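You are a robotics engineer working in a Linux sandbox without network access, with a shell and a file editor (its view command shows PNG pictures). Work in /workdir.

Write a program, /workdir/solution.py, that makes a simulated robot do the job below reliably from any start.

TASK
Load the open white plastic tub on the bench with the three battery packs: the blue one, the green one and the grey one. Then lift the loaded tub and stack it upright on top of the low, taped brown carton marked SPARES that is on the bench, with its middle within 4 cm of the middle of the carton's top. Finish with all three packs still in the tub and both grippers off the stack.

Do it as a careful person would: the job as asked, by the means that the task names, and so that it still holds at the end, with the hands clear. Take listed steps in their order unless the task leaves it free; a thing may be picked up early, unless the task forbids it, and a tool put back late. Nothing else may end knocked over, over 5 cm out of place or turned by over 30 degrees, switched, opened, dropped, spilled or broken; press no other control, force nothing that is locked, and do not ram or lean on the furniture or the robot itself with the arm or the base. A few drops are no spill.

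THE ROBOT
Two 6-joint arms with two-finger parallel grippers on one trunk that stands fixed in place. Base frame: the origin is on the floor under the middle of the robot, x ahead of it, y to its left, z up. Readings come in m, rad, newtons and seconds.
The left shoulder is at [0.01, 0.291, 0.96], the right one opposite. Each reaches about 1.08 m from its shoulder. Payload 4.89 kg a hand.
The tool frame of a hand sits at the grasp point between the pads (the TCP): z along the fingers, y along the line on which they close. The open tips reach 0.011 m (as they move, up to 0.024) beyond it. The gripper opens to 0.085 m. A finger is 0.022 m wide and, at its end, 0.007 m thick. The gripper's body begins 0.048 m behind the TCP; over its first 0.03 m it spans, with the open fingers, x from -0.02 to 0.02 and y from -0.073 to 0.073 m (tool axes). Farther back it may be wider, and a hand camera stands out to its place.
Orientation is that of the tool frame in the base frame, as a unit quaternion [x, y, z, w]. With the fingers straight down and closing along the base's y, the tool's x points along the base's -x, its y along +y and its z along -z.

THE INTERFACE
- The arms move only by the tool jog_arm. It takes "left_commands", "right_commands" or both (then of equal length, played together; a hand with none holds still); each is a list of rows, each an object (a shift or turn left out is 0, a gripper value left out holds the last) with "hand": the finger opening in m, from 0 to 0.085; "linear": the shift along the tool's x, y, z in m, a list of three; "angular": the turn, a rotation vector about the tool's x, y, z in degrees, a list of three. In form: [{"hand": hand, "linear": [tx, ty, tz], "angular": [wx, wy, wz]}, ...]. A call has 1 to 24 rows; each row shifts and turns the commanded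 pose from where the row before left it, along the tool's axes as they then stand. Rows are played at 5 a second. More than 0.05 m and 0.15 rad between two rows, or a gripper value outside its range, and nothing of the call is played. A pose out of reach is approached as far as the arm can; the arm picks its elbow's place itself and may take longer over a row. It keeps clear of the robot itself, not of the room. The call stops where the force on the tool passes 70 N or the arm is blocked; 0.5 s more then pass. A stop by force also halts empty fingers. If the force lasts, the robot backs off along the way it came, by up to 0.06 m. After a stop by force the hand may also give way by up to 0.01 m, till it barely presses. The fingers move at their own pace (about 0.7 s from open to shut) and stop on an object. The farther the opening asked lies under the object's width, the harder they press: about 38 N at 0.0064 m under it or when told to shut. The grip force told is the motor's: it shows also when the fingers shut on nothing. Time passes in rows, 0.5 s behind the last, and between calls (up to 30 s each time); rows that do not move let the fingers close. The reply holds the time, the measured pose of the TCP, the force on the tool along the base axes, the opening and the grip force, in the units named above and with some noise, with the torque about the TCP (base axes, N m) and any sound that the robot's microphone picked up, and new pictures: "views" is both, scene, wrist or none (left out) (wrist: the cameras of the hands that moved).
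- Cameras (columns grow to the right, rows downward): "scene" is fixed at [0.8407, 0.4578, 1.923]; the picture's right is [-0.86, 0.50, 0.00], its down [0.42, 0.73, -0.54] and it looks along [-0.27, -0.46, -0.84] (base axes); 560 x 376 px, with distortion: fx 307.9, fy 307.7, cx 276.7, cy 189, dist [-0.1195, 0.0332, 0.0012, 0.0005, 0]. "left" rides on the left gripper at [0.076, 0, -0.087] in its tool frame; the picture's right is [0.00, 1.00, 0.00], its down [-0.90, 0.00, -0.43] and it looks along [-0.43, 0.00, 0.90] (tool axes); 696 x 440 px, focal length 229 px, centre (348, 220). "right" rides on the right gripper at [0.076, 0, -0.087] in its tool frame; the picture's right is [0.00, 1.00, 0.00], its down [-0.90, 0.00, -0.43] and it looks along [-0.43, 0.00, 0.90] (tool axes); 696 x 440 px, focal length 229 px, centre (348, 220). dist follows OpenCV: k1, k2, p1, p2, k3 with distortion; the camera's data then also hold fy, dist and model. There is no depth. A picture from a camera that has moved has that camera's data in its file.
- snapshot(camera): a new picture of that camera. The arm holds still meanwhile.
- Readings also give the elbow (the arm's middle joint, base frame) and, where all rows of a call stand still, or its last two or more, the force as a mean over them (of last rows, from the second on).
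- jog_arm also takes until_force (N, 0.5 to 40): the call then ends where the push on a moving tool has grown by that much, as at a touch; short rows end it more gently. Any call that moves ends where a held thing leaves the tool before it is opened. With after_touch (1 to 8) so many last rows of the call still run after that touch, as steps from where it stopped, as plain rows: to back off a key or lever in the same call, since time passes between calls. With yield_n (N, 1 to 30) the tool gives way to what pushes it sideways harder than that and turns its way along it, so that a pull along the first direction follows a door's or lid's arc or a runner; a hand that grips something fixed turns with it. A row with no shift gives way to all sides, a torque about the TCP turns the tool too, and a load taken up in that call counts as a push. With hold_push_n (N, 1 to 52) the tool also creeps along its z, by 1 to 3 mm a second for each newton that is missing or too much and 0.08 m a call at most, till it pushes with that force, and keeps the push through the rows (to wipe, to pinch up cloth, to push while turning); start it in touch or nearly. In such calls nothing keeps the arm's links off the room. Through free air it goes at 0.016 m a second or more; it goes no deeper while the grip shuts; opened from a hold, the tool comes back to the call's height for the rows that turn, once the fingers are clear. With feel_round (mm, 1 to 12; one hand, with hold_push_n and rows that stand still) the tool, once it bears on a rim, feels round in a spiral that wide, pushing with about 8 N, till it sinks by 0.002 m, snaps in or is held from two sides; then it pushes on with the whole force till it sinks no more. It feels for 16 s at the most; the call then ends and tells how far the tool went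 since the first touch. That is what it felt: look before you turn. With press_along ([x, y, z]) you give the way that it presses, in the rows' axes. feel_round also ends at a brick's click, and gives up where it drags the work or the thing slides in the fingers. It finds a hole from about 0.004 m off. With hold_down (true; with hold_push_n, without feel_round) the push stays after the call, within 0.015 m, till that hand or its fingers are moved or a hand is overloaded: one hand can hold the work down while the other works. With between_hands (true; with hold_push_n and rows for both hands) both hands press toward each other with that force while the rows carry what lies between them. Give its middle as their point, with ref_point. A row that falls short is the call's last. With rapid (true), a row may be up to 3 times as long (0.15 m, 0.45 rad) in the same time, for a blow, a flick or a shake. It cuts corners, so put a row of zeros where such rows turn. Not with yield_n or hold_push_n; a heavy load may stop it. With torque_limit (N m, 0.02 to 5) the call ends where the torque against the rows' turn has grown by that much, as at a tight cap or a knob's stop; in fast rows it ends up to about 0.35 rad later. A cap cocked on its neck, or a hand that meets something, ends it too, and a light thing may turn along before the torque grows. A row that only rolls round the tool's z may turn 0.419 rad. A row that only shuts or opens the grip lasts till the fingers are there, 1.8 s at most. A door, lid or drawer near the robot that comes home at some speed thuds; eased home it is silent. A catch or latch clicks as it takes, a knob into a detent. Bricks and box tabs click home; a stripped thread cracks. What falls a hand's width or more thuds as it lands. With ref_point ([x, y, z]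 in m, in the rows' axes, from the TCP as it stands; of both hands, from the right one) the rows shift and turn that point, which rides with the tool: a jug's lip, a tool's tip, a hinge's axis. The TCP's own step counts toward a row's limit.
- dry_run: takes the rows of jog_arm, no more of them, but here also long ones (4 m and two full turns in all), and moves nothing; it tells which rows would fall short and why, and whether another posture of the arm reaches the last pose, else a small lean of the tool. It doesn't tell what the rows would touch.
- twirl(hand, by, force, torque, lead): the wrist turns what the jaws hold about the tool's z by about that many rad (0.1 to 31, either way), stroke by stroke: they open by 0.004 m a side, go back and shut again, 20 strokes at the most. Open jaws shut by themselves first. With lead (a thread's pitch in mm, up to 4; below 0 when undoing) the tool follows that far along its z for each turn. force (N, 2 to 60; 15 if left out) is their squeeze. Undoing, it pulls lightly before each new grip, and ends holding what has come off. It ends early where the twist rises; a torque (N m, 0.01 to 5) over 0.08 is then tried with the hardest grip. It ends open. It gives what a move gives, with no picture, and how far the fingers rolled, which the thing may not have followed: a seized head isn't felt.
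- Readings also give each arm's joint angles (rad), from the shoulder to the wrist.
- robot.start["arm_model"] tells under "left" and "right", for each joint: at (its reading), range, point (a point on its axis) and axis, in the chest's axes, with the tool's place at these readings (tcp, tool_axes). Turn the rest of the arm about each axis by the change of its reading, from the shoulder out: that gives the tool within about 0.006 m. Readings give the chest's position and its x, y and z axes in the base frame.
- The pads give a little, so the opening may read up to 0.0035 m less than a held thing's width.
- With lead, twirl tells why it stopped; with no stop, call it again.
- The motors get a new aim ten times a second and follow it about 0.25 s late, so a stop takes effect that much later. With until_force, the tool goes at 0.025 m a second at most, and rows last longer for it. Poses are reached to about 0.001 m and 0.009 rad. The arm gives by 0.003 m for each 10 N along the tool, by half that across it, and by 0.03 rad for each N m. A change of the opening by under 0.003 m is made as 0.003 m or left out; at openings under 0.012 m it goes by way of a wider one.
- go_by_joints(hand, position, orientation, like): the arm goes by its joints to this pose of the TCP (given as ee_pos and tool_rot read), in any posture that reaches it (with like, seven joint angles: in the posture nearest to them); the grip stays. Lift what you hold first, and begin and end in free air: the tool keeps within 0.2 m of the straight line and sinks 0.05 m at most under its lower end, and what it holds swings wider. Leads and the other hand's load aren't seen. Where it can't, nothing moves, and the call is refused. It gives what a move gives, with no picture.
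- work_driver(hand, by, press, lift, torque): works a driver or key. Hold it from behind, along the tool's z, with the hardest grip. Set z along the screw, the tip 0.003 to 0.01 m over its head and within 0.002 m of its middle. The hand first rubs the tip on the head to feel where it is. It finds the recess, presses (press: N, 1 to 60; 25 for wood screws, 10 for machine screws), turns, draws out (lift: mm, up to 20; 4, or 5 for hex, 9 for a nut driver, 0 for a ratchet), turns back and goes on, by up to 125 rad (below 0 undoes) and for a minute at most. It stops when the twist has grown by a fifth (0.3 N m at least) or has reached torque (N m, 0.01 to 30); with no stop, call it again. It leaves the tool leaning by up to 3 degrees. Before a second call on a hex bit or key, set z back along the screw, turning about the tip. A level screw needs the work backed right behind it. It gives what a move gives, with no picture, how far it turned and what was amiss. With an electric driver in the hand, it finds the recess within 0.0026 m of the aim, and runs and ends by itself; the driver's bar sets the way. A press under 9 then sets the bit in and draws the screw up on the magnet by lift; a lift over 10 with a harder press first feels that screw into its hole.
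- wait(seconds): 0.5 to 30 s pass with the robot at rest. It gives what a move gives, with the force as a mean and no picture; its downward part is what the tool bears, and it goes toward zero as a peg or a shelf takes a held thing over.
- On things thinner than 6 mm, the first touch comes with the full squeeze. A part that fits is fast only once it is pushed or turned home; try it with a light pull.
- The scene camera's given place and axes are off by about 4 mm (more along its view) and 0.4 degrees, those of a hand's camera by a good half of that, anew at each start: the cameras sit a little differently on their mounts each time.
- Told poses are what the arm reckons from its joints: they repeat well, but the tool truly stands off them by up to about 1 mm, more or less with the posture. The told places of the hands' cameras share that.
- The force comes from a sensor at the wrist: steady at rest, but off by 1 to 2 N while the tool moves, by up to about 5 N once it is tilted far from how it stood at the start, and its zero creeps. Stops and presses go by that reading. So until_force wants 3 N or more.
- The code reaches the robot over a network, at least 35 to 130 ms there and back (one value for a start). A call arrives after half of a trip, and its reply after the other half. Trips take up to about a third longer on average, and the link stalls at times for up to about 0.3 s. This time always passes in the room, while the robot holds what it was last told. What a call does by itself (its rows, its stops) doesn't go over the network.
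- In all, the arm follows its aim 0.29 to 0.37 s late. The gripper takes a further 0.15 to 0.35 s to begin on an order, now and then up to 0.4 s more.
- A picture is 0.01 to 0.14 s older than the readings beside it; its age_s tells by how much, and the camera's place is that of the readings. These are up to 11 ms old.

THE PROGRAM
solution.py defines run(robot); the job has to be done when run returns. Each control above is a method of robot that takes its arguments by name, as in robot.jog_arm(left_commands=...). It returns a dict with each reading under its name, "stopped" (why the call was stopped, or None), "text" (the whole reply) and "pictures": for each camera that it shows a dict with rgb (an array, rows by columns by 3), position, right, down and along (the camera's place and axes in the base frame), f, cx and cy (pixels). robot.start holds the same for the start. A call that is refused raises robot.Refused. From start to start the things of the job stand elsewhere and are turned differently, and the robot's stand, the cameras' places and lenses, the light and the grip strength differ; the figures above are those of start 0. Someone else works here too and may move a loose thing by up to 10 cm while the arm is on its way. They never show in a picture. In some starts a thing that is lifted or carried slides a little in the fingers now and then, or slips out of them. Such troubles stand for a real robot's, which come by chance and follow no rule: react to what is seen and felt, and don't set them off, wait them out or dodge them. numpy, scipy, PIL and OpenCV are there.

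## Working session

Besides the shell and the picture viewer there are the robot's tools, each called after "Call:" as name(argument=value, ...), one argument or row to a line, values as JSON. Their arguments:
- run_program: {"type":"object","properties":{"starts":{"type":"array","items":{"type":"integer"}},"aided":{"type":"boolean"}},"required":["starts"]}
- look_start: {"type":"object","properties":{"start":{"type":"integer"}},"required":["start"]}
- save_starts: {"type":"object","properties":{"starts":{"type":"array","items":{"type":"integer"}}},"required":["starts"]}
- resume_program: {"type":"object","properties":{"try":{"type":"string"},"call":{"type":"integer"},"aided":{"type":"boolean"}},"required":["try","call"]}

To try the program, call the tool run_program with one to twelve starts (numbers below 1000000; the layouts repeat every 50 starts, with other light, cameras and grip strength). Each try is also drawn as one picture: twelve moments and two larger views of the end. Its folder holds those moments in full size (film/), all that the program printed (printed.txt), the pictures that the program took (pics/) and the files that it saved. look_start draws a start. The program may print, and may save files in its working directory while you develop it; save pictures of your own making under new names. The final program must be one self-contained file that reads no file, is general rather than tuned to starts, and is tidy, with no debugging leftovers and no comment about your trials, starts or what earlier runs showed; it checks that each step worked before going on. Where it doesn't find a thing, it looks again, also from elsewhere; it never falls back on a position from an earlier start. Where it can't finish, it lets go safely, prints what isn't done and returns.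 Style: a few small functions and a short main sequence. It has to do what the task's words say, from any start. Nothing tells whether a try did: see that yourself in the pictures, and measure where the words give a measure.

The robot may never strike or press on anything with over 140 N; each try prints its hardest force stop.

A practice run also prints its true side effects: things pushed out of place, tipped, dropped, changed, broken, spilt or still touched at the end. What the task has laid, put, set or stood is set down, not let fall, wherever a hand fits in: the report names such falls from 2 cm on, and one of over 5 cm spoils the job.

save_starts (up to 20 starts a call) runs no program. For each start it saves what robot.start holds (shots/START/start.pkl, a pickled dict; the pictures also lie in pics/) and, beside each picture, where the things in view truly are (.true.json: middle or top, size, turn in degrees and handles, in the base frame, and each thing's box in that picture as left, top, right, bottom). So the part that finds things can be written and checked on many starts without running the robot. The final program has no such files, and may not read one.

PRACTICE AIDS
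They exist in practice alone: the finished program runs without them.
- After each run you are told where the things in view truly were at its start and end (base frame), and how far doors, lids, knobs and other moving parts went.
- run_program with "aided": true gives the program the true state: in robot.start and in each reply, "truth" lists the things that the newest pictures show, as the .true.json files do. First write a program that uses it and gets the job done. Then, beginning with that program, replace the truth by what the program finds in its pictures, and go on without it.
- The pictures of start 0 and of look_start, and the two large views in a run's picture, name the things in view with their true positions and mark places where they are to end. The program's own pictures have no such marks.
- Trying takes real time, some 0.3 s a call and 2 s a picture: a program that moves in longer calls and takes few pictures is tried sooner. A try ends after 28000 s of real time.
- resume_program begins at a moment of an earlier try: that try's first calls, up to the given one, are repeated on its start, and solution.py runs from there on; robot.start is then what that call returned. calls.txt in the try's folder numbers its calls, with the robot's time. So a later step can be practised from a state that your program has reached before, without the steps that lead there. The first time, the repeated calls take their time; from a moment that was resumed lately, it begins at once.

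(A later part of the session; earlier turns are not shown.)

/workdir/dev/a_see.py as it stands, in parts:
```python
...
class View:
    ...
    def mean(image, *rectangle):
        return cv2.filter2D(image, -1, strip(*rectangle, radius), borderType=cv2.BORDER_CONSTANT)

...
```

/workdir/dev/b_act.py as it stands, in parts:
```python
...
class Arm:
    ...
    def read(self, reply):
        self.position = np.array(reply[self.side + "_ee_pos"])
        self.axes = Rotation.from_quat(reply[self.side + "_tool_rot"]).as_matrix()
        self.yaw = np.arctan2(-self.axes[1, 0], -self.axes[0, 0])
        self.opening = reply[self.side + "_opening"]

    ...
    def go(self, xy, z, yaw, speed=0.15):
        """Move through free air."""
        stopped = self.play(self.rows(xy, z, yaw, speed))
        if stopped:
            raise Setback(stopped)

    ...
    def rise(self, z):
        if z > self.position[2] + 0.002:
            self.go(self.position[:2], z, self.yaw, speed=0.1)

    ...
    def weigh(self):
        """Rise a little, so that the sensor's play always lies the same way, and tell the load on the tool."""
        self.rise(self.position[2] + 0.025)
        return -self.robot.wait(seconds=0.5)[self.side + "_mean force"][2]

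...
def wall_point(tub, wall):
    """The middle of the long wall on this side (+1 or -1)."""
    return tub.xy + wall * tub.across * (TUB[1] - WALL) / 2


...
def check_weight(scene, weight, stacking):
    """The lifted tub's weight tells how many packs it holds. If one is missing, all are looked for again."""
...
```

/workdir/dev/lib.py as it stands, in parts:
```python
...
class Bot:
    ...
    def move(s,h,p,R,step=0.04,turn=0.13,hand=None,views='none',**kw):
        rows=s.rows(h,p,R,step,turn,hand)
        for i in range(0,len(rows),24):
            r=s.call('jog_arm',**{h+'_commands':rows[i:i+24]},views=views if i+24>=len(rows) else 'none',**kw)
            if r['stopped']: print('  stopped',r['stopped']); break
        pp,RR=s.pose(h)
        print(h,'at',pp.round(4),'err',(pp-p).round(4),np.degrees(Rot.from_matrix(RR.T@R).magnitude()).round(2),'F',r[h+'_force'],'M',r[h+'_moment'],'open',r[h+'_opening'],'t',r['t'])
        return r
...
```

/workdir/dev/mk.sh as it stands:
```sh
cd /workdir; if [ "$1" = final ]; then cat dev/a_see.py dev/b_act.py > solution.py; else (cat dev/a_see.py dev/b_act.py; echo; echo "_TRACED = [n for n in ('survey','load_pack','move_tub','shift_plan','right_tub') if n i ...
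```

```bash
cd /workdir/dev; cat b_act.py
```

```text
# ---------------------------------------------------------------- moving

STRETCH = 0.81                                # farthest use of upper arm and forearm
HIGH = 1.26                                   # tool height for travel and for looking round
PACK_GRIP = 0.004                             # tool height over a pack's top when gripping it
WALL_GRIP = 0.025                             # tool depth under the rim when gripping the tub
DEEPEST = 0.081                               # tool depth at which the camera mount nears the rim
SLOTS = (0.0, -0.043, 0.043)                  # the packs' places along the tub
TUB_WEIGHT, PACK_WEIGHT = 2.75, 1.36          # newtons
EDGE_ROOM = 0.05                              # least way from the bench's edge to a wall that is lifted high
ROUNDS = 20                                   # how often the bench is looked over at most


class Setback(Exception):
    """A step did not work out, so the bench has to be looked over again."""


def expect(outcome, trouble):
    if not outcome:
        raise Setback(trouble)
    return outcome


def tool_axes(yaw):
    """Fingers down, with the camera looking along yaw."""
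    return turned(yaw) @ np.diag([-1.0, 1, -1])


class Arm:
    def __init__(self, robot, side):
        self.robot, self.side, self.cast = robot, side, None
        self.base = np.add(robot.start["chest position"], robot.start["arm_model"][side]["point"][0])
        self.outward = np.sign(self.base[1])
        self.read(robot.start)

    def read(self, reply):
        self.position = np.array(reply[self.side + "_ee_pos"])
        self.axes = Rotation.from_quat(reply[self.side + "_tool_rot"]).as_matrix()
        self.yaw = np.arctan2(-self.axes[1, 0], -self.axes[0, 0])
        self.opening = reply[self.side + "_opening"]

    def spare_reach(self, xy, z):
        """How much farther out the arm could hold the downward tool at this height."""
        level = np.sqrt(STRETCH ** 2 - (z + 0.242 - self.base[2]) ** 2)
        return np.hypot(level + 0.1, 0.133) - np.linalg.norm(xy - self.base[:2])

    def nearest(self, xy, z):
        """The point itself, or the nearest one in reach at its height."""
        inward = self.base[:2] - xy
        return np.append(xy + inward / np.linalg.norm(inward) * max(0, -self.spare_reach(xy, z)), z)

    def roll(self, xy, yaw):
        """The last joint's angle for this yaw of the tool."""
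        dx, dy = xy - self.base[:2]
        return wrap(yaw - np.arctan2(dy, dx) - self.outward * np.arcsin(0.133 / np.hypot(dx, dy)))

    def rows(self, xy, z, yaw, speed):
        """A straight way to the pose, bent inward where it would leave the arm's reach."""
        rolled = self.roll(xy, yaw) - self.roll(self.position[:2], self.yaw)
        turn, shift = rolled + wrap(yaw - self.yaw - rolled), np.append(xy, z) - self.position
        count = int(max(np.linalg.norm(shift) * 5 / speed, abs(turn) / 0.13)) + 1
        rows, point, axes = [], self.position, self.axes
        for part in np.linspace(0, 1, count + 1)[1:]:
            aim = self.position + part * shift
            next_point, next_axes = self.nearest(aim[:2], aim[2]), tool_axes(self.yaw + part * turn)
            rows.append({"linear": (axes.T @ (next_point - point)).tolist(),
                         "angular": Rotation.from_matrix(axes.T @ next_axes).as_rotvec(degrees=True).tolist()})
            point, axes = next_point, next_axes
        return rows

    def play(self, rows, **options):
        """Play the rows; tells why they were stopped, if they were."""
        for first in range(0, len(rows), 24):
            try:
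                reply = self.robot.jog_arm(**{self.side + "_commands": rows[first:first + 24]}, **options)
            except self.robot.Refused as refusal:
                raise Setback(f"a move was refused: {refusal}") from refusal
            self.read(reply)
            if reply["stopped"]:
                return reply["stopped"]
        return None

    def go(self, xy, z, yaw, speed=0.15):
        """Move through free air."""
        stopped = self.play(self.rows(xy, z, yaw, speed))
        if stopped:
            raise Setback(stopped)

    def feel(self, xy, z, yaw):
        """Move slowly, ending at a touch; tells how far above the goal the tool stays."""
        self.play(self.rows(xy, z, yaw, 0.05), until_force=5)
        return self.position[2] - z

    def rise(self, z):
        if z > self.position[2] + 0.002:
            self.go(self.position[:2], z, self.yaw, speed=0.1)

    def grip(self, opening):
        self.play([{"hand": float(np.clip(opening, 0, 0.085))}])

    def holds(self):
        """Whether the shut fingers have anything between them."""
        self.grip(0)
        return self.opening > WALL / 2

    def weigh(self):
        """Rise a little, so that the sensor's play always lies the same way, and tell the load on the tool."""
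        self.rise(self.position[2] + 0.025)
        return -self.robot.wait(seconds=0.5)[self.side + "_mean force"][2]

    def look(self):
        picture = self.robot.snapshot(camera=self.side)["pictures"][self.side]
        if self.cast is None:
            self.cast = colour_cast(picture["rgb"])
        return View(picture, self.cast, hand_hulls(self.position, self.axes, self.opening))

    def park(self):
        spot = np.array([0.45, 0.55 * self.outward])
        if np.linalg.norm(self.position[:2] - spot) > 0.01:
            self.rise(HIGH)
            self.go(spot, HIGH, 0, speed=0.2)


def park(arms, but=None):
    for arm in arms:
        if arm is not but:
            arm.park()


# ---------------------------------------------------------------- planning

@dataclass
class Scene:
    tub: Box = None
    carton: Box = None
    bare: np.ndarray = None                           # map of the bare bench
    loose: dict = field(default_factory=dict)         # packs on the bench, by colour
    loaded: list = field(default_factory=list)        # colours of the packs let go in the tub
    mistaken: list = field(default_factory=list)      # what proved from nearby not to be a pack
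    hindered: list = field(default_factory=list)      # colour and span of grips that met something

    @property
    def edge(self):
        """The x of the bench's front edge."""
        return AREA[0] + CELL * np.argmax(self.bare.sum(0) > 25)


def span(pack, yaw):
    """The pack's width between fingers that stand at this yaw."""
    return pack.size[1] if abs(np.cos(yaw - pack.yaw)) > 0.7 else pack.size[0]


def hand_points(opening):
    """Points on the underside of the hand, in the tool frame."""
    fingers = lattice((-0.011, 0.011), np.array([-1, 1]) * (opening / 2 + 0.008), (0.022,))
    links = lattice((-0.018, 0.018), np.linspace(-0.073, 0.073, 5), (-0.018,))
    mount = lattice((-0.055, 0.04, 0.097), (-0.016, 0.016), (-0.083,))
    body = lattice((-0.036, 0.036), (-0.03, 0.03), (-0.1,))
    return np.vstack([fingers, links, mount, body])


def clearance(arm, pack, yaw, obstacles):
    """The least room round the hand on its way down to the pack."""
    hand = hand_points(span(pack, yaw) + 0.016) @ tool_axes(yaw).T
    points = np.vstack([hand + arm.nearest(pack.xy, pack.top + up) for up in (PACK_GRIP, 0.08, 0.16)])
    return min(np.where(points[:, 2] < thing.top + 0.008, thing.gap(points), 1).min()
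               + (0.01 if thing.size in PACK_RESTS else 0) for thing in obstacles)


def carry_height(pack, tub):
    """Tool height at which a held pack passes well over the tub's rim."""
    return tub.top + pack.size[2] + PACK_GRIP + 0.025


def pack_plans(arms, scene, tub, margin=0.0):
    """For each pack that can be loaded with the tub there: the merit, the arm and its yaw."""
    plans = {}
    for (colour, pack), arm in itertools.product(scene.loose.items(), arms):
        if min(arm.spare_reach(pack.xy, pack.top + 0.02),
               arm.spare_reach(tub.xy, carry_height(pack, tub)) - 0.005 - margin) < 0:
            continue
        obstacles = [tub, scene.carton] + [other for other in scene.loose.values() if other is not pack]
        for yaw in pack.yaw + np.arange(4) * np.pi / 2:
            roll, room = abs(arm.roll(pack.xy, yaw)), clearance(arm, pack, yaw, obstacles)
            width = span(pack, yaw)
            merit = min(room, 0.04) - 0.002 * roll - 2 * width - 0.1 * scene.hindered.count((colour, width))
            if roll < 2.9 and room > 0.012 + margin and merit > plans.get(colour, [-np.inf])[0]:
                plans[colour] = merit, arm, yaw
    return plans


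def wall_point(tub, wall):
    """The middle of the long wall on this side (+1 or -1)."""
    return tub.xy + wall * tub.across * (TUB[1] - WALL) / 2


def tub_plan(arms, tub, goals, least_x=0.0):
    """The best way to take the tub to one of these goals: arm, wall, tool yaw and goal; or None."""
    plans = []
    for arm, wall, flip, goal in itertools.product(arms, (-1, 1), (0, np.pi), goals):
        spare = min(arm.spare_reach(wall_point(box, wall), box.top + 0.035) for box in (tub, goal))
        roll = max(abs(arm.roll(wall_point(box, wall), box.yaw + flip)) for box in (tub, goal))
        if spare > 0 and roll < 2.6 and wall_point(tub, wall)[0] > least_x:
            merit = min(spare, 0.03) - 0.002 * roll - 0.01 * abs(goal.yaw - tub.yaw)
            plans.append((merit, arm, wall, tub.yaw + flip, goal))
    return max(plans, key=lambda plan: plan[0])[1:] if plans else None


def stack_plan(arms, scene, tub, edge_room):
    """A plan that takes the tub onto the carton. A tub that slips swings toward the gripped wall,
    so that wall has to stand well inside the bench's edge."""
    goals = [replace(scene.carton, foot=scene.carton.top, yaw=tub.yaw + turn, size=TUB)
             for turn in np.radians(range(-90, 91, 30))]
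    return tub_plan(arms, tub, goals, least_x=scene.edge + edge_room)


def shift_costs(scene, moves):
    """For each move of the tub (x, y, yaw): its length, plus a toll for what isn't bare bench on its way."""
    tub, cells = scene.tub, grid(AREA, BENCH, CELL)
    toll = np.where(scene.bare | (tub.gap(cells) < 0.012), 0, 10).astype(np.float32)
    for thing in (scene.carton, *scene.loose.values()):
        toll[thing.gap(cells) < 0.008] = 1000
    sole, tolls = lattice(np.linspace(-0.5, 0.5, 17), np.linspace(-0.5, 0.5, 7), (0,)) * TUB, []
    for part in np.linspace(0.2, 1, 5):
        turns = Rotation.from_euler("z", tub.yaw + part * moves[:, 2:]).as_matrix()
        points = (sole @ turns.transpose(0, 2, 1))[..., :2] + tub.xy + part * moves[:, None, :2]
        places = ((points - AREA[::2]) / CELL).astype(np.float32)
        tolls.append(cv2.remap(toll, places, None, cv2.INTER_NEAREST, borderValue=10).mean(1))
    return np.linalg.norm(moves * (1, 1, 0.08), axis=1) + np.max(tolls, 0)


def shift_plan(arms, scene):
    """A plan that takes the tub over bare bench to a near place from which the job can go on; or None."""
    def use(tub):
        """The share of what is due that can be done with the tub there."""
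        if scene.loose:
            return len(pack_plans(arms, scene, tub, margin=0.012)) / len(scene.loose)
        return stack_plan(arms, scene, replace(tub, foot=BENCH + 0.02), EDGE_ROOM + 0.012) is not None

    moves = lattice(np.arange(-0.21, 0.22, 0.015), np.arange(-0.3, 0.31, 0.015), np.radians(range(-90, 91, 15)))
    costs, best, most = shift_costs(scene, moves), None, -0.6
    for cost, (dx, dy, turn) in zip(np.sort(costs), moves[np.argsort(costs)]):
        if 0.4 - cost < most:
            break
        goal = replace(scene.tub, x=scene.tub.x + dx, y=scene.tub.y + dy, yaw=scene.tub.yaw + turn)
        share = use(goal)
        if share and 0.4 * share - cost > most and (plan := tub_plan(arms, scene.tub, [goal])):
            best, most = plan, 0.4 * share - cost
    return best


# ---------------------------------------------------------------- looking

def look_round(arms, thorough):
    """Pictures of the bench with one arm after the other, from more sides if thorough."""
    spots = [(0.67, 0.38, 0), (0.61, 0.12, 0), (0.70, 0.22, np.pi / 2), (0.72, 0.3, -2.0)]
    views = []
    for arm in arms:
        park(arms, but=arm)
        arm.rise(HIGH)
        arm.grip(0.085)
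        for x, y, yaw in spots[:4 if thorough else 2]:
            arm.go(np.array([x, y * arm.outward]), HIGH, yaw * arm.outward, speed=0.2)
            views.append(arm.look())
    return views


def survey(arms, scene, thorough):
    """Find the tub, the carton and the packs that are not loaded yet."""
    def takeable(pack):
        return (any(arm.spare_reach(pack.xy, pack.top + 0.02) > 0 for arm in arms)
                and all(thing.gap(pack.xy) > 0 for thing in scene.mistaken))

    views = look_round(arms, thorough)
    tub = find(views, "white", [TUB], 0.3, feet=(BENCH, BENCH + CARTON[2]), guess=scene.tub)
    scene.tub = expect(tub, "the tub is not to be seen upright")
    views = [view.without(tub) for view in views]
    carton = find(views, "brown", [CARTON], 0.5, guess=scene.carton)
    scene.carton = expect(carton, "the carton is not to be seen")
    views = [view.without(carton) for view in views]
    scene.bare, scene.loose = bare_bench(views), {}
    for colour in COLOURS:
        if colour not in scene.loaded and (pack := find(views, colour, PACK_RESTS, 0.5, possible=takeable)):
            scene.loose[colour] = pack
            views = [view.without(pack) for view in views]


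def confirm(view, thing, colour, least=0.35, slack=0.02):
    """The thing's place as this close view shows it; None if it doesn't show near its place."""
    area = around(thing, max(thing.size[:2]) / 2 + 0.12)
    seen = find([view], colour, [thing.size], least, (thing.foot,), area, guess=thing)
    if seen and (np.linalg.norm(seen.xy - thing.xy) > slack or abs(seen.yaw - thing.yaw) > 0.2):
        raise Setback(f"the {colour} thing has moved")
    return seen


# ---------------------------------------------------------------- the job

@contextmanager
def gripped(arm, name, width, height):
    """Grip a thing and let it go at the end. After a setback it is first taken back, at this height."""
    spot, yaw = arm.position, arm.yaw
    try:
        expect(arm.holds() and abs(arm.opening - width) < 0.005, f"the {name} is not in the fingers")
        yield
    except Setback:
        if np.linalg.norm(arm.position[:2] - spot[:2]) > 0.01 and arm.holds():
            if not arm.play(arm.rows(arm.position[:2], height, arm.yaw, 0.1)):
                arm.play(arm.rows(spot[:2], height, yaw, 0.1))
        if arm.position[2] > spot[2] + 0.005 and arm.holds():
            arm.feel(arm.position[:2], spot[2] - 0.003, arm.yaw)
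        raise
    finally:
        arm.grip(max(width + 0.01, 0.035))


def reach_pack(arm, scene, colour, yaw):
    """Bring the open fingers round the pack, checking its place on the way."""
    pack = scene.loose[colour]
    offset = yaw - pack.yaw
    arm.rise(scene.tub.top + 0.06)
    arm.grip(span(pack, yaw) + 0.016)
    arm.go(pack.xy, scene.tub.top + 0.06, yaw, speed=0.2)
    pack = confirm(arm.look().without(scene.tub), pack, colour, least=0.6)
    if not pack:
        scene.mistaken.append(scene.loose[colour])
    expect(pack, f"that was not the {colour} pack")
    expect(arm.feel(pack.xy, pack.top + 0.045, pack.yaw + offset) < 0.004, "something is in the way of the hand")
    pack = expect(confirm(arm.look().without(scene.tub), pack, colour, slack=0.012), f"the {colour} pack is gone")
    arm.go(pack.xy, pack.top + 0.035, pack.yaw + offset)
    if arm.feel(pack.xy, pack.top + PACK_GRIP, pack.yaw + offset) > 0.004:
        scene.hindered.append((colour, span(pack, yaw)))
        raise Setback(f"the fingers do not get round the {colour} pack")
    return pack


def load_pack(arm, scene, colour, yaw):
    """Take the pack, lower it crosswise into the tub as far as the hand fits, and let it go."""
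    pack, tub = reach_pack(arm, scene, colour, yaw), scene.tub
    height = carry_height(pack, tub)
    cross = min((-np.pi / 2, np.pi / 2), key=lambda turn: abs(arm.roll(tub.xy, tub.yaw + turn)))
    with gripped(arm, f"{colour} pack", span(pack, yaw), height):
        arm.rise(height)
        arm.go(tub.xy, height, tub.yaw + cross)
        held = Box(*arm.position[:2], height - PACK_GRIP - pack.size[2], arm.yaw + pack.yaw - yaw, pack.size)
        tub = expect(confirm(arm.look().without(held), tub, "white"), "the tub is gone")
        arm.go(tub.xy, height, tub.yaw + cross)
        short = arm.feel(tub.xy + tub.along * SLOTS[len(scene.loaded)], tub.top - DEEPEST, tub.yaw + cross)
        expect(short < 0.04 and arm.holds(), f"the {colour} pack did not go down into the tub")
    scene.tub = tub
    scene.loaded.append(colour)
    del scene.loose[colour]
    arm.rise(tub.top + 0.06)


def reach_wall(arm, tub, wall, yaw):
    """Bring the open fingers round the tub's wall; tells the load on the empty hand."""
    offset = yaw - tub.yaw
    arm.rise(HIGH)
    arm.grip(0.04)
    arm.go(wall_point(tub, wall), HIGH, yaw, speed=0.2)
    tub = expect(confirm(arm.look(), tub, "white"), "the tub is gone")
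    arm.go(wall_point(tub, wall), tub.top + 0.03, tub.yaw + offset)
    tare = arm.weigh()
    expect(arm.feel(wall_point(tub, wall), tub.top - WALL_GRIP, tub.yaw + offset) < 0.004,
           "the fingers do not get round the tub's wall")
    return tare


def check_weight(scene, weight, stacking):
    """The lifted tub's weight tells how many packs it holds. If one is missing, all are looked for again."""
    packs = round((weight - TUB_WEIGHT) / PACK_WEIGHT)
    expect(packs >= 0, "the tub did not come up")
    if stacking and packs < len(COLOURS):
        scene.loaded, scene.mistaken = [], []
        raise Setback(f"the tub holds only {packs} packs")
    if stacking:
        scene.loaded = list(COLOURS)


def move_tub(arms, scene, plan):
    """Carry the tub by a long wall and set it down at the plan's goal."""
    arm, wall, yaw, goal = expect(plan, "no arm can take the tub to where it is needed")
    park(arms, but=arm)
    tare = reach_wall(arm, scene.tub, wall, yaw)
    xy, z, yaw = wall_point(goal, wall), goal.top - WALL_GRIP, goal.yaw + yaw - scene.tub.yaw
    stacking = goal.foot > BENCH
    clear = 0.04 if stacking else 0.025
    with gripped(arm, "tub's wall", WALL, z + clear):
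        check_weight(scene, arm.weigh() - tare, stacking)
        arm.rise(z + clear)
        arm.go(xy, z + clear, yaw, speed=0.1)
        if stacking:
            inside, ring = colours_at([arm.look().without(replace(goal, foot=goal.foot + clear))], scene.carton)
            expect(colour_share("brown", inside).mean() > colour_share("brown", ring).mean() + 0.25,
                   "the carton is not under the tub")
        expect(arm.feel(xy, z - 0.012, yaw) > 0.003, "the tub did not come to stand")
    scene.tub = goal
    arm.rise(goal.top + 0.05)


def load_tub(arms, scene):
    """Load the packs that can be, after moving the tub nearer if none can."""
    if not pack_plans(arms, scene, scene.tub):
        move_tub(arms, scene, shift_plan(arms, scene))
    while plans := pack_plans(arms, scene, scene.tub):
        colour = max(plans, key=lambda colour: plans[colour][0])
        _, arm, yaw = plans[colour]
        park(arms, but=arm)
        load_pack(arm, scene, colour, yaw)


def stack_tub(arms, scene):
    """Stack the tub, or first move it to a better place for that if it needs one and there is one."""
    plan = stack_plan(arms, scene, scene.tub, EDGE_ROOM)
    if not plan and scene.tub.foot == BENCH:
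        plan = shift_plan(arms, scene)
    move_tub(arms, scene, plan or stack_plan(arms, scene, scene.tub, -np.inf))


def stacked(scene):
    return scene.tub.foot > BENCH and np.linalg.norm(scene.tub.xy - scene.carton.xy) < 0.025


def run(robot):
    arms, scene, trouble = [Arm(robot, "left"), Arm(robot, "right")], Scene(), None
    for _ in range(ROUNDS):
        try:
            survey(arms, scene, thorough=trouble is not None)
            trouble = None
            if scene.loose:
                load_tub(arms, scene)
            elif not stacked(scene):
                stack_tub(arms, scene)
            else:
                print("Done: the loaded tub stands on the carton.")
                return
        except Setback as setback:
            trouble = setback
            print("Setback:", setback)
    with suppress(Setback):
        park(arms)
    unsure = [colour for colour in COLOURS if colour not in scene.loaded]
    print("Not done: the tub was not seen to stand on the carton."
          + (f" Packs not known to be in it: {', '.join(unsure)}." if unsure else ""))
```

```bash
cd /workdir/dev; cat evcand.py; echo ------; cat evall.py; echo ------; cat z_log.py; ls /workdir /workdir/runs 2>/dev/null | head -50
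```

```text
import sys; args=sys.argv[1:]
exec(open('/workdir/dev/evall.py').read().split("if __name__")[0])
def variants(views,t):
    size,cell=t.size,.0025; points=grid(AREA,BENCH+size[2],cell); E={f:0. for f in(.06,.03)}; tint=ring=0.; weight=.3
    for view in views:
        clear=cv2.erode(view.sample(view.clear,points),np.ones((3,3))); ch=view.sample(view.channels,points)
        for f in E: E[f]=E[f]+edge_field(ch,faint=f)*clear[...,None]
        tint=tint+colour_share('grey',ch)*clear; ring=ring+colour_share('grey',ch,0)*clear; weight=weight+clear
    tint,ring=tint/weight,ring/weight; L,W=size[0]/cell,size[1]/cell; radius=int(np.hypot(L,W)/2)+2
    mean=lambda im,*r,R=radius:cv2.filter2D(im,-1,strip(*r,R),borderType=cv2.BORDER_CONSTANT)
    B={}
    for yaw in np.linspace(0,np.pi,radius+6,endpoint=False):
        T=mean(tint,L,W,0,yaw); A=(L+10)*(W+10); S=(mean(ring,L+10,W+10,0,yaw,R=radius+7)*A-mean(ring,L,W,0,yaw)*L*W)/(A-L*W)
        for f in E:
            ends=(E[f]/weight[...,None])@np.float32([np.cos(2*yaw),np.sin(2*yaw)])
            sd=[mean(-ends,L-3,2,s*W/2,yaw) for s in(-1,1)]+[mean(ends,W-3,2,s*L/2,yaw+np.pi/2) for s in(-1,1)]; m,n=np.mean(sd,0),np.min(sd,0)
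            for k,v in {'now':m+.5*n+T,'min1':m+n+T,'sur.5':m+.5*n+T-.5*S,'sur1':m+.5*n+T-S,'prod':(m+n)*np.minimum(1,2*T),'prod-s':(m+n)*np.minimum(1,2*T)-.3*S,'half':m+n+.6*(T-S)}.items(): B[k,f]=np.maximum(B.get((k,f),-9),v)
    out={}
    for k,b in B.items():
        P=np.argwhere(b==cv2.dilate(b,np.ones((7,7)))); P=P[np.argsort(-b[tuple(P.T)])[:40]]; d=np.linalg.norm(points[tuple(P.T)][:,:2]-t.xy,axis=1); out[k]=int(np.argmax(d<.008)) if (d<.008).any() else 40
    return out
def job(r):
    D=pickle.load(open(r+'/log.pkl','rb')); es=[e for _,e in groups(D)[0]]; T=things(es); V=[mv(e).without(*[t for t in T if t.size in(TUB,CARTON)]) for e in es]
    P=[t for t in T if t.size in PACK_RESTS]; t=[t for t in P if cname(V,t)=='grey']
    return variants([v.without(*[p for p in P if p is not t[0]]) for v in V],t[0]) if len(t)==1 else None
runs=sorted(r for p in args for r in glob.glob(f'/workdir/runs/{p}_start*') if os.path.exists(r+'/log.pkl'))
R=[r for r in Pool().map(job,runs,1) if r]; print(len(R))
for k in R[0]: print(k,sorted([r[k] for r in R if r[k]>0])[::-1][:14])
------
import os; os.environ['OMP_NUM_THREADS']='1'; os.environ['OPENBLAS_NUM_THREADS']='1'
exec(open('/workdir/dev/ev.py').read()); cv2.setNumThreads(1)
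from multiprocessing import Pool
if os.environ.get('PATCH'): exec(open(os.environ['PATCH']).read())
def rbox(t):
    h=t['foot_top_z'][1]-t['foot_top_z'][0]
    size=min(PACK_RESTS,key=lambda s:abs(s[2]-h)) if t['name']=='battery pack' else TUB if t['name']=='storage tub' else CARTON
    return Box(t['centre'][0],t['centre'][1],t['foot_top_z'][0],np.radians(t['yaw']),size)
def things(es):
    out=[]
    for e in es:
        for t in e['truth']:
            b=rbox(t)
            if not any(o.size==b.size and np.linalg.norm(o.xy-b.xy)<0.01 and abs(o.foot-b.foot)<.01 for o in out): out.append(b)
    return out
def groups(D):
    G,cur=[],[]
    for i,e in enumerate(D['log']):
        if e['tag']=='look_round': cur.append((i,e))
        elif cur: G.append(cur); cur=[]
        if len(cur)>1 and cur[-1][1]['cam']=='left' and cur[-2][1]['cam']=='right': G.append(cur[:-1]); cur=cur[-1:]
    return G+([cur] if cur else [])
def judge(R,t):
    q,b=R[0]; ok=np.linalg.norm(b.xy-t.xy)<0.012 and (b.size==t.size) and abs(b.foot-t.foot)<.04
    o=max([s for s,x in R if np.linalg.norm(x.xy-t.xy)>0.03 or abs(x.foot-t.foot)>.05]+[-1]); return ok,q,o,np.linalg.norm(b.xy-t.xy)*1000,abs(np.degrees(wrap(b.yaw-t.yaw,np.pi/2 if t.size==CARTON else np.pi)))
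def mv(e): return mkview(e,{e['cam']:e['cast']})
def cname(V,p):
    b,g=(colour_match(V,p,c)[0] for c in COLOURS[:2]); return 'grey' if max(b,g)<.1 else 'blue' if b>g else 'green'
def survey_job(a):
    run,idx=a; D=pickle.load(open(run+'/log.pkl','rb')); es=[D['log'][i] for i in idx]; V=[mv(e) for e in es]; T=things(es); res=[]; tag=f'{run[-11:]}:{idx[0]}/{len(idx)}'
    tub=[t for t in T if t.size==TUB]; car=[t for t in T if t.size==CARTON]
    if not tub or not car: return []
    tub,car=tub[0],car[0]; up='^' if tub.foot>1 else ''
    res.append(('tub'+up,tag,*judge(ranked(V,'white',[TUB],(BENCH,BENCH+.11),AREA),tub))); V=[v.without(tub) for v in V]
    res.append(('carton'+up,tag,*judge(ranked(V,'brown',[CARTON],(BENCH,),AREA),car))); V=[v.without(car) for v in V]
    P=[t for t in T if t.size in PACK_RESTS and tub.gap(t.xy)>0 and abs(t.foot-BENCH)<.005]
    C={cname(V,p):p for p in P}
    for c in COLOURS:
        R=ranked(V,c,PACK_RESTS,(BENCH,),AREA)
        if c in C: res.append((c,tag,*judge(R,C[c]))); V=[v.without(C[c]) for v in V]
        else: res.append(('no '+c,tag+' (%.2f %.2f)'%tuple(R[0][1].xy),True,1,R[0][0],0,0))
    return res
def close_job(a):
    run,i=a; D=pickle.load(open(run+'/log.pkl','rb')); e=D['log'][i]; v=mv(e); T=things([e]); tag=f'{run[-11:]}:{i}'; tub=([t for t in T if t.size==TUB]+[None])[0]
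    if e['tag'] in ('reach_pack','pick_pack'):
        P=[t for t in T if t.size in PACK_RESTS and np.linalg.norm(t.xy-e['tcp'][:2])<0.04]
        if not P: return []
        v=v.without(tub); c=cname([v],P[0])
        return [('close '+c+(' hi' if e['tcp'][2]>1.1 else ' lo'),tag,*judge(ranked([v],c,[P[0].size],(BENCH,),around(P[0],.155)),P[0]))]
    if e['tag']=='load_pack':
        P=[t for t in T if t.size in PACK_RESTS and t.foot>1.05]
        return [('tub held',tag,*judge(ranked([v.without(*P)],'white',[TUB],(BENCH,),around(tub,.24)),tub))]
    if e['tag'] in ('move_tub','reach_wall') and e['opening']>0.02 and tub and tub.foot<1:
        return [('tub wall'+(' hi' if e['tcp'][2]>1.2 else ' lo'),tag,*judge(ranked([v],'white',[TUB],(BENCH,),around(tub,.24)),tub))]
    return []
def summary(res,show=4):
    for k in sorted({r[0] for r in res}):
        R=[r for r in res if r[0]==k]; good=[r for r in R if r[2]]; bad=[r for r in R if not r[2]]; q=np.array([r[3] for r in good] or [0]); o=np.array([r[4] for r in R])
        print('%-15s n%3d bad%2d q min %.2f p10 %.2f med %.2f | other max %.2f p90 %.2f | err max %.1f mm %.1f deg'%(k,len(R),len(bad),q.min(),np.percentile(q,10),np.median(q),o.max(),np.percentile(o,90),max([r[5] for r in good] or [0]),max([r[6] for r in good] or [0])),
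              *[r[1].strip('/') for r in (bad[:show] or ([max(R,key=lambda r:r[4])] if k.startswith('no') else [min(good,key=lambda r:r[3])]))])
if __name__=='__main__':
    mode=sys.argv[1]; runs=sorted(r for p in sys.argv[2:] for r in glob.glob(f'/workdir/runs/{p}_start*') if os.path.exists(r+'/log.pkl')); jobs=[]
    for r in runs:
        D=pickle.load(open(r,'rb')) if 0 else pickle.load(open(r+'/log.pkl','rb')); seen=set()
        if mode=='survey':
            for g in groups(D):
                key=(len(g),tuple(sorted((round(b.x/.02),round(b.y/.02)) for b in things([e for _,e in g]) if b.foot<.902 or b.size==TUB)))
                if key not in seen: seen.add(key); jobs.append((r,[i for i,_ in g]))
        else:
            for i,e in enumerate(D['log']):
                key=(e['tag'],tuple(np.round(np.array(e['tcp'])/.02)))
                if e['tag'] not in('look_round','look_into') and key not in seen: seen.add(key); jobs.append((r,i))
    t0=time.time(); res=sum(Pool().map(survey_job if mode=='survey' else close_job,jobs,1),[]); summary(res); print(len(jobs),'jobs %.0f s'%(time.time()-t0)); pickle.dump(res,open('/tmp/res.pkl','wb'))
------


# ---------------------------------------------------------------- development log
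import pickle, sys, time, os
_LOG, _T, _OUT = [], {}, open('dev.txt', 'w')
def _p(*a):
    print(*a, file=_OUT, flush=True)
def _b(b):
    return 'None' if b is None else '(%.4f %.4f f%.4f y%.1f h%.3f)' % (b.x, b.y, b.foot, np.degrees(wrap(b.yaw, np.pi)), b.size[2])
def _tr(reply):
    return [t for t in reply.get('truth', []) if t['name'] in ('battery pack', 'storage tub', 'cardboard box')]
class _Spy:
    def __init__(s, robot): s.r, s.start, s.Refused, s.t, s.seen = robot, robot.start, robot.Refused, 0, set()
    def __getattr__(s, name):
        def call(**kw):
            r = getattr(s.r, name)(**kw); s.last = r; s.t = r.get('t', s.t)
            extra = [l for l in r['text'].split('\n') if not l.startswith(('left', 'right', 'chest', 't:', 'taken'))]
            if extra: _p('%6.1f' % s.t, name, extra)
            for side in ('left', 'right'):
                if side + '_commands' in kw and r[side + '_opening'] < 0.06 and r[side + '_ee_pos'][2] < 1.245: _p('%6.1f' % s.t, '   at', side[0], r[side + '_ee_pos'], r[side + '_opening'], 'F', r[side + '_force'], 'M', r[side + '_moment'])
            for t in _tr(r):
                k = (t['name'], tuple(t['centre']), t['yaw'], t['tilt'])
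                if k not in s.seen: s.seen.add(k); _p('%6.1f' % s.t, '   TRUTH', t['name'][-4:], t['centre'], t['yaw'], 'tilt', t['tilt'], t['foot_top_z'])
            return r
        return call
_look = Arm.look
def _look2(self):
    v = _look(self); r = self.robot.last; p = dict(r['pictures'][self.side]); p['rgb'] = cv2.imencode('.png', p['rgb'])[1]
    tag = sys._getframe(1).f_code.co_name
    _LOG.append(dict(tag=tag, cam=self.side, pic=p, truth=_tr(r), opening=self.opening, tcp=self.position, rot=Rotation.from_matrix(self.axes).as_quat(), cast=self.cast, t=self.robot.t))
    if tag != 'look_round': _p('%6.1f' % self.robot.t, 'look', len(_LOG) - 1, tag, self.side, self.position, 'yaw %.1f' % np.degrees(self.yaw), self.opening)
    return v
Arm.look = _look2
_ranked = ranked
def ranked(views, colour, sizes, feet, area, guess=None):
    R = _ranked(views, colour, sizes, feet, area, guess); b = R[0][1]
    o = [s for s, x in R if np.linalg.norm(x.xy - b.xy) > 0.02]
    _p('       find', sys._getframe(2).f_code.co_name, colour, '%.2f' % R[0][0], 'other %.2f' % (o[0] if o else -1), _b(b)); return R
_cw = check_weight
def check_weight(scene, weight, stacking):
    _p('   WEIGHT %.2f' % weight, 'loaded', len(scene.loaded), 'stacking', stacking); return _cw(scene, weight, stacking)
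def _trace(name):
    f = globals()[name]
    def g(*a, **k):
        _p('>>', name, [x.side if isinstance(x, Arm) else _b(x) if isinstance(x, Box) else x for x in a if isinstance(x, (Arm, Box, str))])
        try: return f(*a, **k)
        except Setback as e: _p('!! SETBACK', name, e); raise
    globals()[name] = g
for _n in _TRACED: _trace(_n)
_run = run
def run(robot):
    try: _run(_Spy(robot))
    finally: pickle.dump(dict(log=_LOG, truth=_tr(robot.start)), open('log.pkl', 'wb'))
/workdir:
dev
pics
runs
shots
solution.py
start0
summ.py

/workdir/runs:
003_start0
004_start19
005_start19
006_start0
006_start1
006_start10
006_start11
006_start2
006_start3
006_start4
006_start5
006_start6
006_start7
006_start8
006_start9
007_start1
007_start19
008_start0
008_start1
008_start10
008_start11
008_start2
008_start3
008_start4
008_start5
008_start6
008_start7
008_start8
008_start9
009_start12
009_start13
009_start14
009_start15
009_start16
009_start17
009_start18
009_start19
009_start20
009_start21
009_start22
```

```bash
cd /workdir/dev; cat ev.py; nproc; ls /workdir/runs | cut -c1-3 | sort | uniq -c; python3 evall.py close 009 010 013 014; GAIN=255 python3 evall.py close 009 010 013 014
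```

```text
import pickle,glob,sys,time,os
GAIN=float(os.environ.get('GAIN',0)); RECAST=os.environ.get('RECAST')
exec(open('/workdir/dev/a_see.py').read())
def casts(D):
    return {e['cam']:colour_cast(cv2.imdecode(e['pic']['rgb'],1)) for e in D['log'] if e['tag'] in ('AL','BR')}
def mkview(e,C,extra=()):
    p=dict(e['pic']); p['rgb']=cv2.imdecode(p['rgb'],1)
    if GAIN: p['rgb']=np.clip(p['rgb']*(GAIN/min(np.percentile(p['rgb'][...,1],85),250)),0,255).astype(np.uint8); C={e['cam']:colour_cast(p['rgb'])} if RECAST else C
    v=View(p,C[e['cam']],hand_hulls(np.array(e['tcp']),Rotation.from_quat(e['rot']).as_matrix(),e['opening'])+list(extra)); v.rgb=p['rgb']; return v
def tbox(t):
    h=t['foot_top_z'][1]-t['foot_top_z'][0]; size=tuple(t['size'])
    return Box(t['centre'][0],t['centre'][1],t['foot_top_z'][0],np.radians(t['yaw']),size)
def err(b,t):
    return '%5.1f%5.1f%5.1f%5.1f'%(*(1000*(b.xy-t.xy)),1000*(b.foot-t.foot),np.degrees(wrap(b.yaw-t.yaw,np.pi)))
def report(R,t):
    b=R[0]; other=[r for r in R if np.linalg.norm(r[4].xy-t.xy)>0.03]; alt=[r for r in R if r[4].size!=t.size and np.linalg.norm(r[4].xy-t.xy)<=0.03]
    f=lambda r:'%.2f/%.2f/%.2f/%.1f'%r[:4]
    return ('   ' if np.linalg.norm(b[4].xy-t.xy)<0.01 and b[4].size==t.size else 'BAD')+err(b[4],t)+' '+f(b)+' other '+(f(other[0]) if other else '-')+(' alt '+f(alt[0]) if alt else '')
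def draw(v,boxes):
    im=(v.rgb*(0.5+0.5*v.clear[...,None])).astype(np.uint8); im[...,0]=np.maximum(im[...,0],90*(1-v.clear))
    im=cv2.resize(im,None,fx=2,fy=2,interpolation=cv2.INTER_CUBIC)
    for b in boxes:
        if b is None: continue
        for q in v.pixels(b.place(outline(b,v.eye)[0])):
            if abs(q).max()<2000: cv2.circle(im,tuple(int(round(2*c+0.5)) for c in q),1,(255,0,255),-1)
    return im

def colour_match(views,box,colour):
    i,r=colours_at(views,box); return colour_share(colour,i).mean(),colour_share(colour,r).mean()
2
      1 003
      1 004
      1 005
     12 006
      2 007
     12 008
     12 009
     12 010
      1 011
      1 012
     12 013
     12 014
close blue hi   n 50 bad 0 q min 0.93 p10 0.94 med 0.96 | other max 0.40 p90 0.18 | err max 6.1 mm 1.3 deg 014_start63:21
close blue lo   n 51 bad 0 q min 0.91 p10 0.94 med 0.96 | other max 0.41 p90 0.26 | err max 5.5 mm 0.9 deg 014_start32:5
close green hi  n 49 bad 0 q min 0.88 p10 0.91 med 0.94 | other max 0.30 p90 0.01 | err max 6.3 mm 1.4 deg 009_start19:7
close green lo  n 55 bad 0 q min 0.78 p10 0.88 med 0.94 | other max 0.47 p90 0.33 | err max 7.0 mm 1.0 deg 009_start15:18
close grey hi   n 43 bad 0 q min 0.71 p10 0.75 med 0.81 | other max 0.56 p90 0.49 | err max 5.4 mm 2.6 deg 009_start18:10
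close grey lo   n 49 bad 0 q min 0.60 p10 0.67 med 0.77 | other max 0.58 p90 0.34 | err max 8.0 mm 2.6 deg 013_start54:5
tub held        n 91 bad 2 q min 0.50 p10 0.70 med 0.82 | other max 0.80 p90 0.61 | err max 7.1 mm 0.8 deg 009_start21:16 014_start64:27
tub wall hi     n 87 bad 0 q min 0.62 p10 0.77 med 0.88 | other max 0.64 p90 0.50 | err max 7.0 mm 0.8 deg 009_start16:28
551 jobs 52 s
close blue hi   n 50 bad 0 q min 0.93 p10 0.94 med 0.96 | other max 0.40 p90 0.17 | err max 6.1 mm 1.3 deg 014_start63:21
close blue lo   n 51 bad 0 q min 0.92 p10 0.94 med 0.96 | other max 0.43 p90 0.26 | err max 5.6 mm 0.9 deg 013_start32:5
close green hi  n 49 bad 0 q min 0.88 p10 0.90 med 0.94 | other max 0.33 p90 0.06 | err max 6.7 mm 1.8 deg 009_start19:7
close green lo  n 55 bad 0 q min 0.78 p10 0.88 med 0.94 | other max 0.47 p90 0.33 | err max 7.0 mm 1.0 deg 009_start15:18
close grey hi   n 43 bad 0 q min 0.45 p10 0.54 med 0.74 | other max 0.65 p90 0.43 | err max 7.6 mm 3.6 deg 010_start22:7
close grey lo   n 49 bad 0 q min 0.40 p10 0.49 med 0.71 | other max 0.64 p90 0.35 | err max 8.0 mm 4.2 deg 014_start58:6
tub held        n 91 bad21 q min 0.15 p10 0.40 med 0.58 | other max 0.42 p90 0.26 | err max 9.4 mm 4.8 deg 009_start12:6 009_start18:6 009_start21:16 009_start21:24
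tub wall hi     n 87 bad 4 q min 0.41 p10 0.51 med 0.61 | other max 0.48 p90 0.39 | err max 10.6 mm 6.1 deg 013_start50:4 013_start51:11 014_start55:28 014_start58:28
551 jobs 50 s
```

```bash
cd /workdir; cat dev/a_see.py dev/b_act.py > solution.py; cat >> solution.py <<'E'

def run(robot):
    arm = Arm(robot, "left")
    f = lambda: robot.wait(seconds=0.5)["left_mean force"][2]
    for step in (0.004, 0.008, 0.025):
        arm.go(np.array([0.5, 0.35]), 1.15, 0)
        out = []
        for _ in range(8):
            arm.rise(arm.position[2] + step); out.append(f())
        print(step, out, np.std(out).round(2))
    out = []
    for k in range(10):
        arm.go(np.array([0.5, 0.35]), 1.15, 0); arm.rise(1.175); out.append(f())
    print('same', out, np.std(out).round(2))
    print('rest', [f() for _ in range(5)])
E
```

```text
(no output)
```

Call:
run_program(
  starts=[57],
  aided=true,
)

```text
start 57: the program ran to its end; ended at 91 s after 86 calls; force stops 0; side effects: none; picture: runs/015_start57/film.png
truly, at the start (base frame, m): battery pack middle [0.579, 0.214, 0.927], turned 85.0 degrees; storage tub middle [0.62, -0.07, 1.0], turned -93.0 degrees; battery pack middle [0.75, 0.272, 0.927], turned 172.0 degrees; battery pack middle [0.668, 0.209, 0.927], turned 5.0 degrees; cardboard box middle [0.646, -0.396, 0.955], turned -85.0 degrees
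truly, at the end (base frame, m): battery pack middle [0.579, 0.214, 0.927], turned 85.0 degrees; storage tub middle [0.62, -0.07, 1.0], turned -93.0 degrees; battery pack middle [0.75, 0.272, 0.927], turned 172.0 degrees; battery pack middle [0.668, 0.209, 0.927], turned 5.0 degrees; cardboard box middle [0.646, -0.396, 0.955], turned -85.0 degrees; sanding block middle [0.64, 0.41, 0.915], turned -85.0 degrees; vice jaw middle [0.561, 0.62, 0.97], slid to 0.0 (shut 0.0, open 0.08); vice screw bar middle [0.486, 0.62, 0.946], turned to 0.0 degrees (shut 0.0, open 200.0); printed panel middle [0.77, 0.41, 0.906], turned -87.0 degrees; servo tester switch middle [0.851, 0.294, 0.938], slid to 0.0 (shut 0.0, open 0.01); sweep key middle [0.85, 0.228, 0.934], slid to -0.0 (shut 0.0, open 0.002); servo middle [0.856, 0.43, 0.92], turned -96.0 degrees
truly, parts that move: vice jaw slides from 0 (shut) to 80 (open) mm: 0 at the start, 0 to 0 on the way, 0 at the end; vice screw bar turns from 0 (shut) to 200 (open) degrees: 0 at the start, 0 to 0 on the way, 0 at the end; servo tester switch slides from 0 (shut) to 10 (open) mm: 0 at the start, 0 to 0 on the way, 0 at the end; sweep key slides from 0 (shut) to 2 (open) mm: -0 at the start, -0 to -0 on the way, -0 at the end; servo dial turns from 0 (shut) to 120 (open) degrees: 0 at the start, 0 to 0 on the way, 0 at the end
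0.004 [0.37, 0.1, 0.28, -0.53, -0.63, -0.63, -0.23, -0.55] 0.39
0.008 [-0.21, -0.23, -0.47, -0.05, 0.23, -0.05, 0.05, -0.04] 0.2
0.025 [0.13, 0.33, 0.25, -0.34, 0.21, -0.14, 0.26, 0.21] 0.22
same [-0.5, -0.02, 0.38, -0.09, 0.31, 0.49, -0.21, 0.2, -0.66, 0.23] 0.36
rest [0.25, 0.25, 0.22, 0.24, 0.25]
```

```bash
cd /workdir/dev; cp a_see.py a_see_v4.py; cp b_act.py b_act_v4.py; python3 - <<'E'
s=open('b_act.py').read()
def rep(a,b):
    global s
    assert s.count(a)==1,a
    s=s.replace(a,b)
rep('''    def weigh(self):
        """Rise a little, so that the sensor's play always lies the same way, and tell the load on the tool."""
        self.rise(self.position[2] + 0.025)
        return -self.robot.wait(seconds=0.5)[self.side + "_mean force"][2]
''','''    def weigh(self, steps):
        """The mean load on the tool over some steps upward; the sensor's play changes with each move."""
        loads = []
        for _ in range(steps):
            self.rise(self.position[2] + 0.022)
            loads.append(-self.robot.wait(seconds=0.5)[self.side + "_mean force"][2])
        return np.mean(loads)
''')
rep('''    tare = arm.weigh()
''','''    tare = arm.weigh(steps=4)
    arm.go(wall_point(tub, wall), tub.top + 0.03, tub.yaw + offset)
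''')
rep("check_weight(scene, arm.weigh() - tare, stacking)","check_weight(scene, arm.weigh(steps=4 if stacking else 1) - tare, stacking)")
rep('''f"the tub holds only {packs} packs"''','''f"the tub weighs as if it held {packs} of the packs"''')
open('b_act.py','w').write(s)
s=open('a_see.py').read()
s='''"""Load three battery packs into the white tub, then stack the tub on the brown carton.

The hand cameras look over the bench, and boxes of the known sizes are fitted to the edges and colours in
their pictures. Each round of the main loop starts from such a look and does what is due: it loads the
packs (moving the tub into reach first, if need be), or it takes the tub by a wall, weighs it and stacks it.
A step that fails its check puts down what the hand holds, and the next round looks again from more sides.
"""
'''+s
open('a_see.py','w').write(s)
E
grep -n "weigh" b_act.py; sh mk.sh
```

```text
108:    def weigh(self, steps):
369:    tare = arm.weigh(steps=4)
376:def check_weight(scene, weight, stacking):
377:    """The lifted tub's weight tells how many packs it holds. If one is missing, all are looked for again."""
378:    packs = round((weight - TUB_WEIGHT) / PACK_WEIGHT)
382:        raise Setback(f"the tub weighs as if it held {packs} of the packs")
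396:        check_weight(scene, arm.weigh(steps=4 if stacking else 1) - tare, stacking)
```

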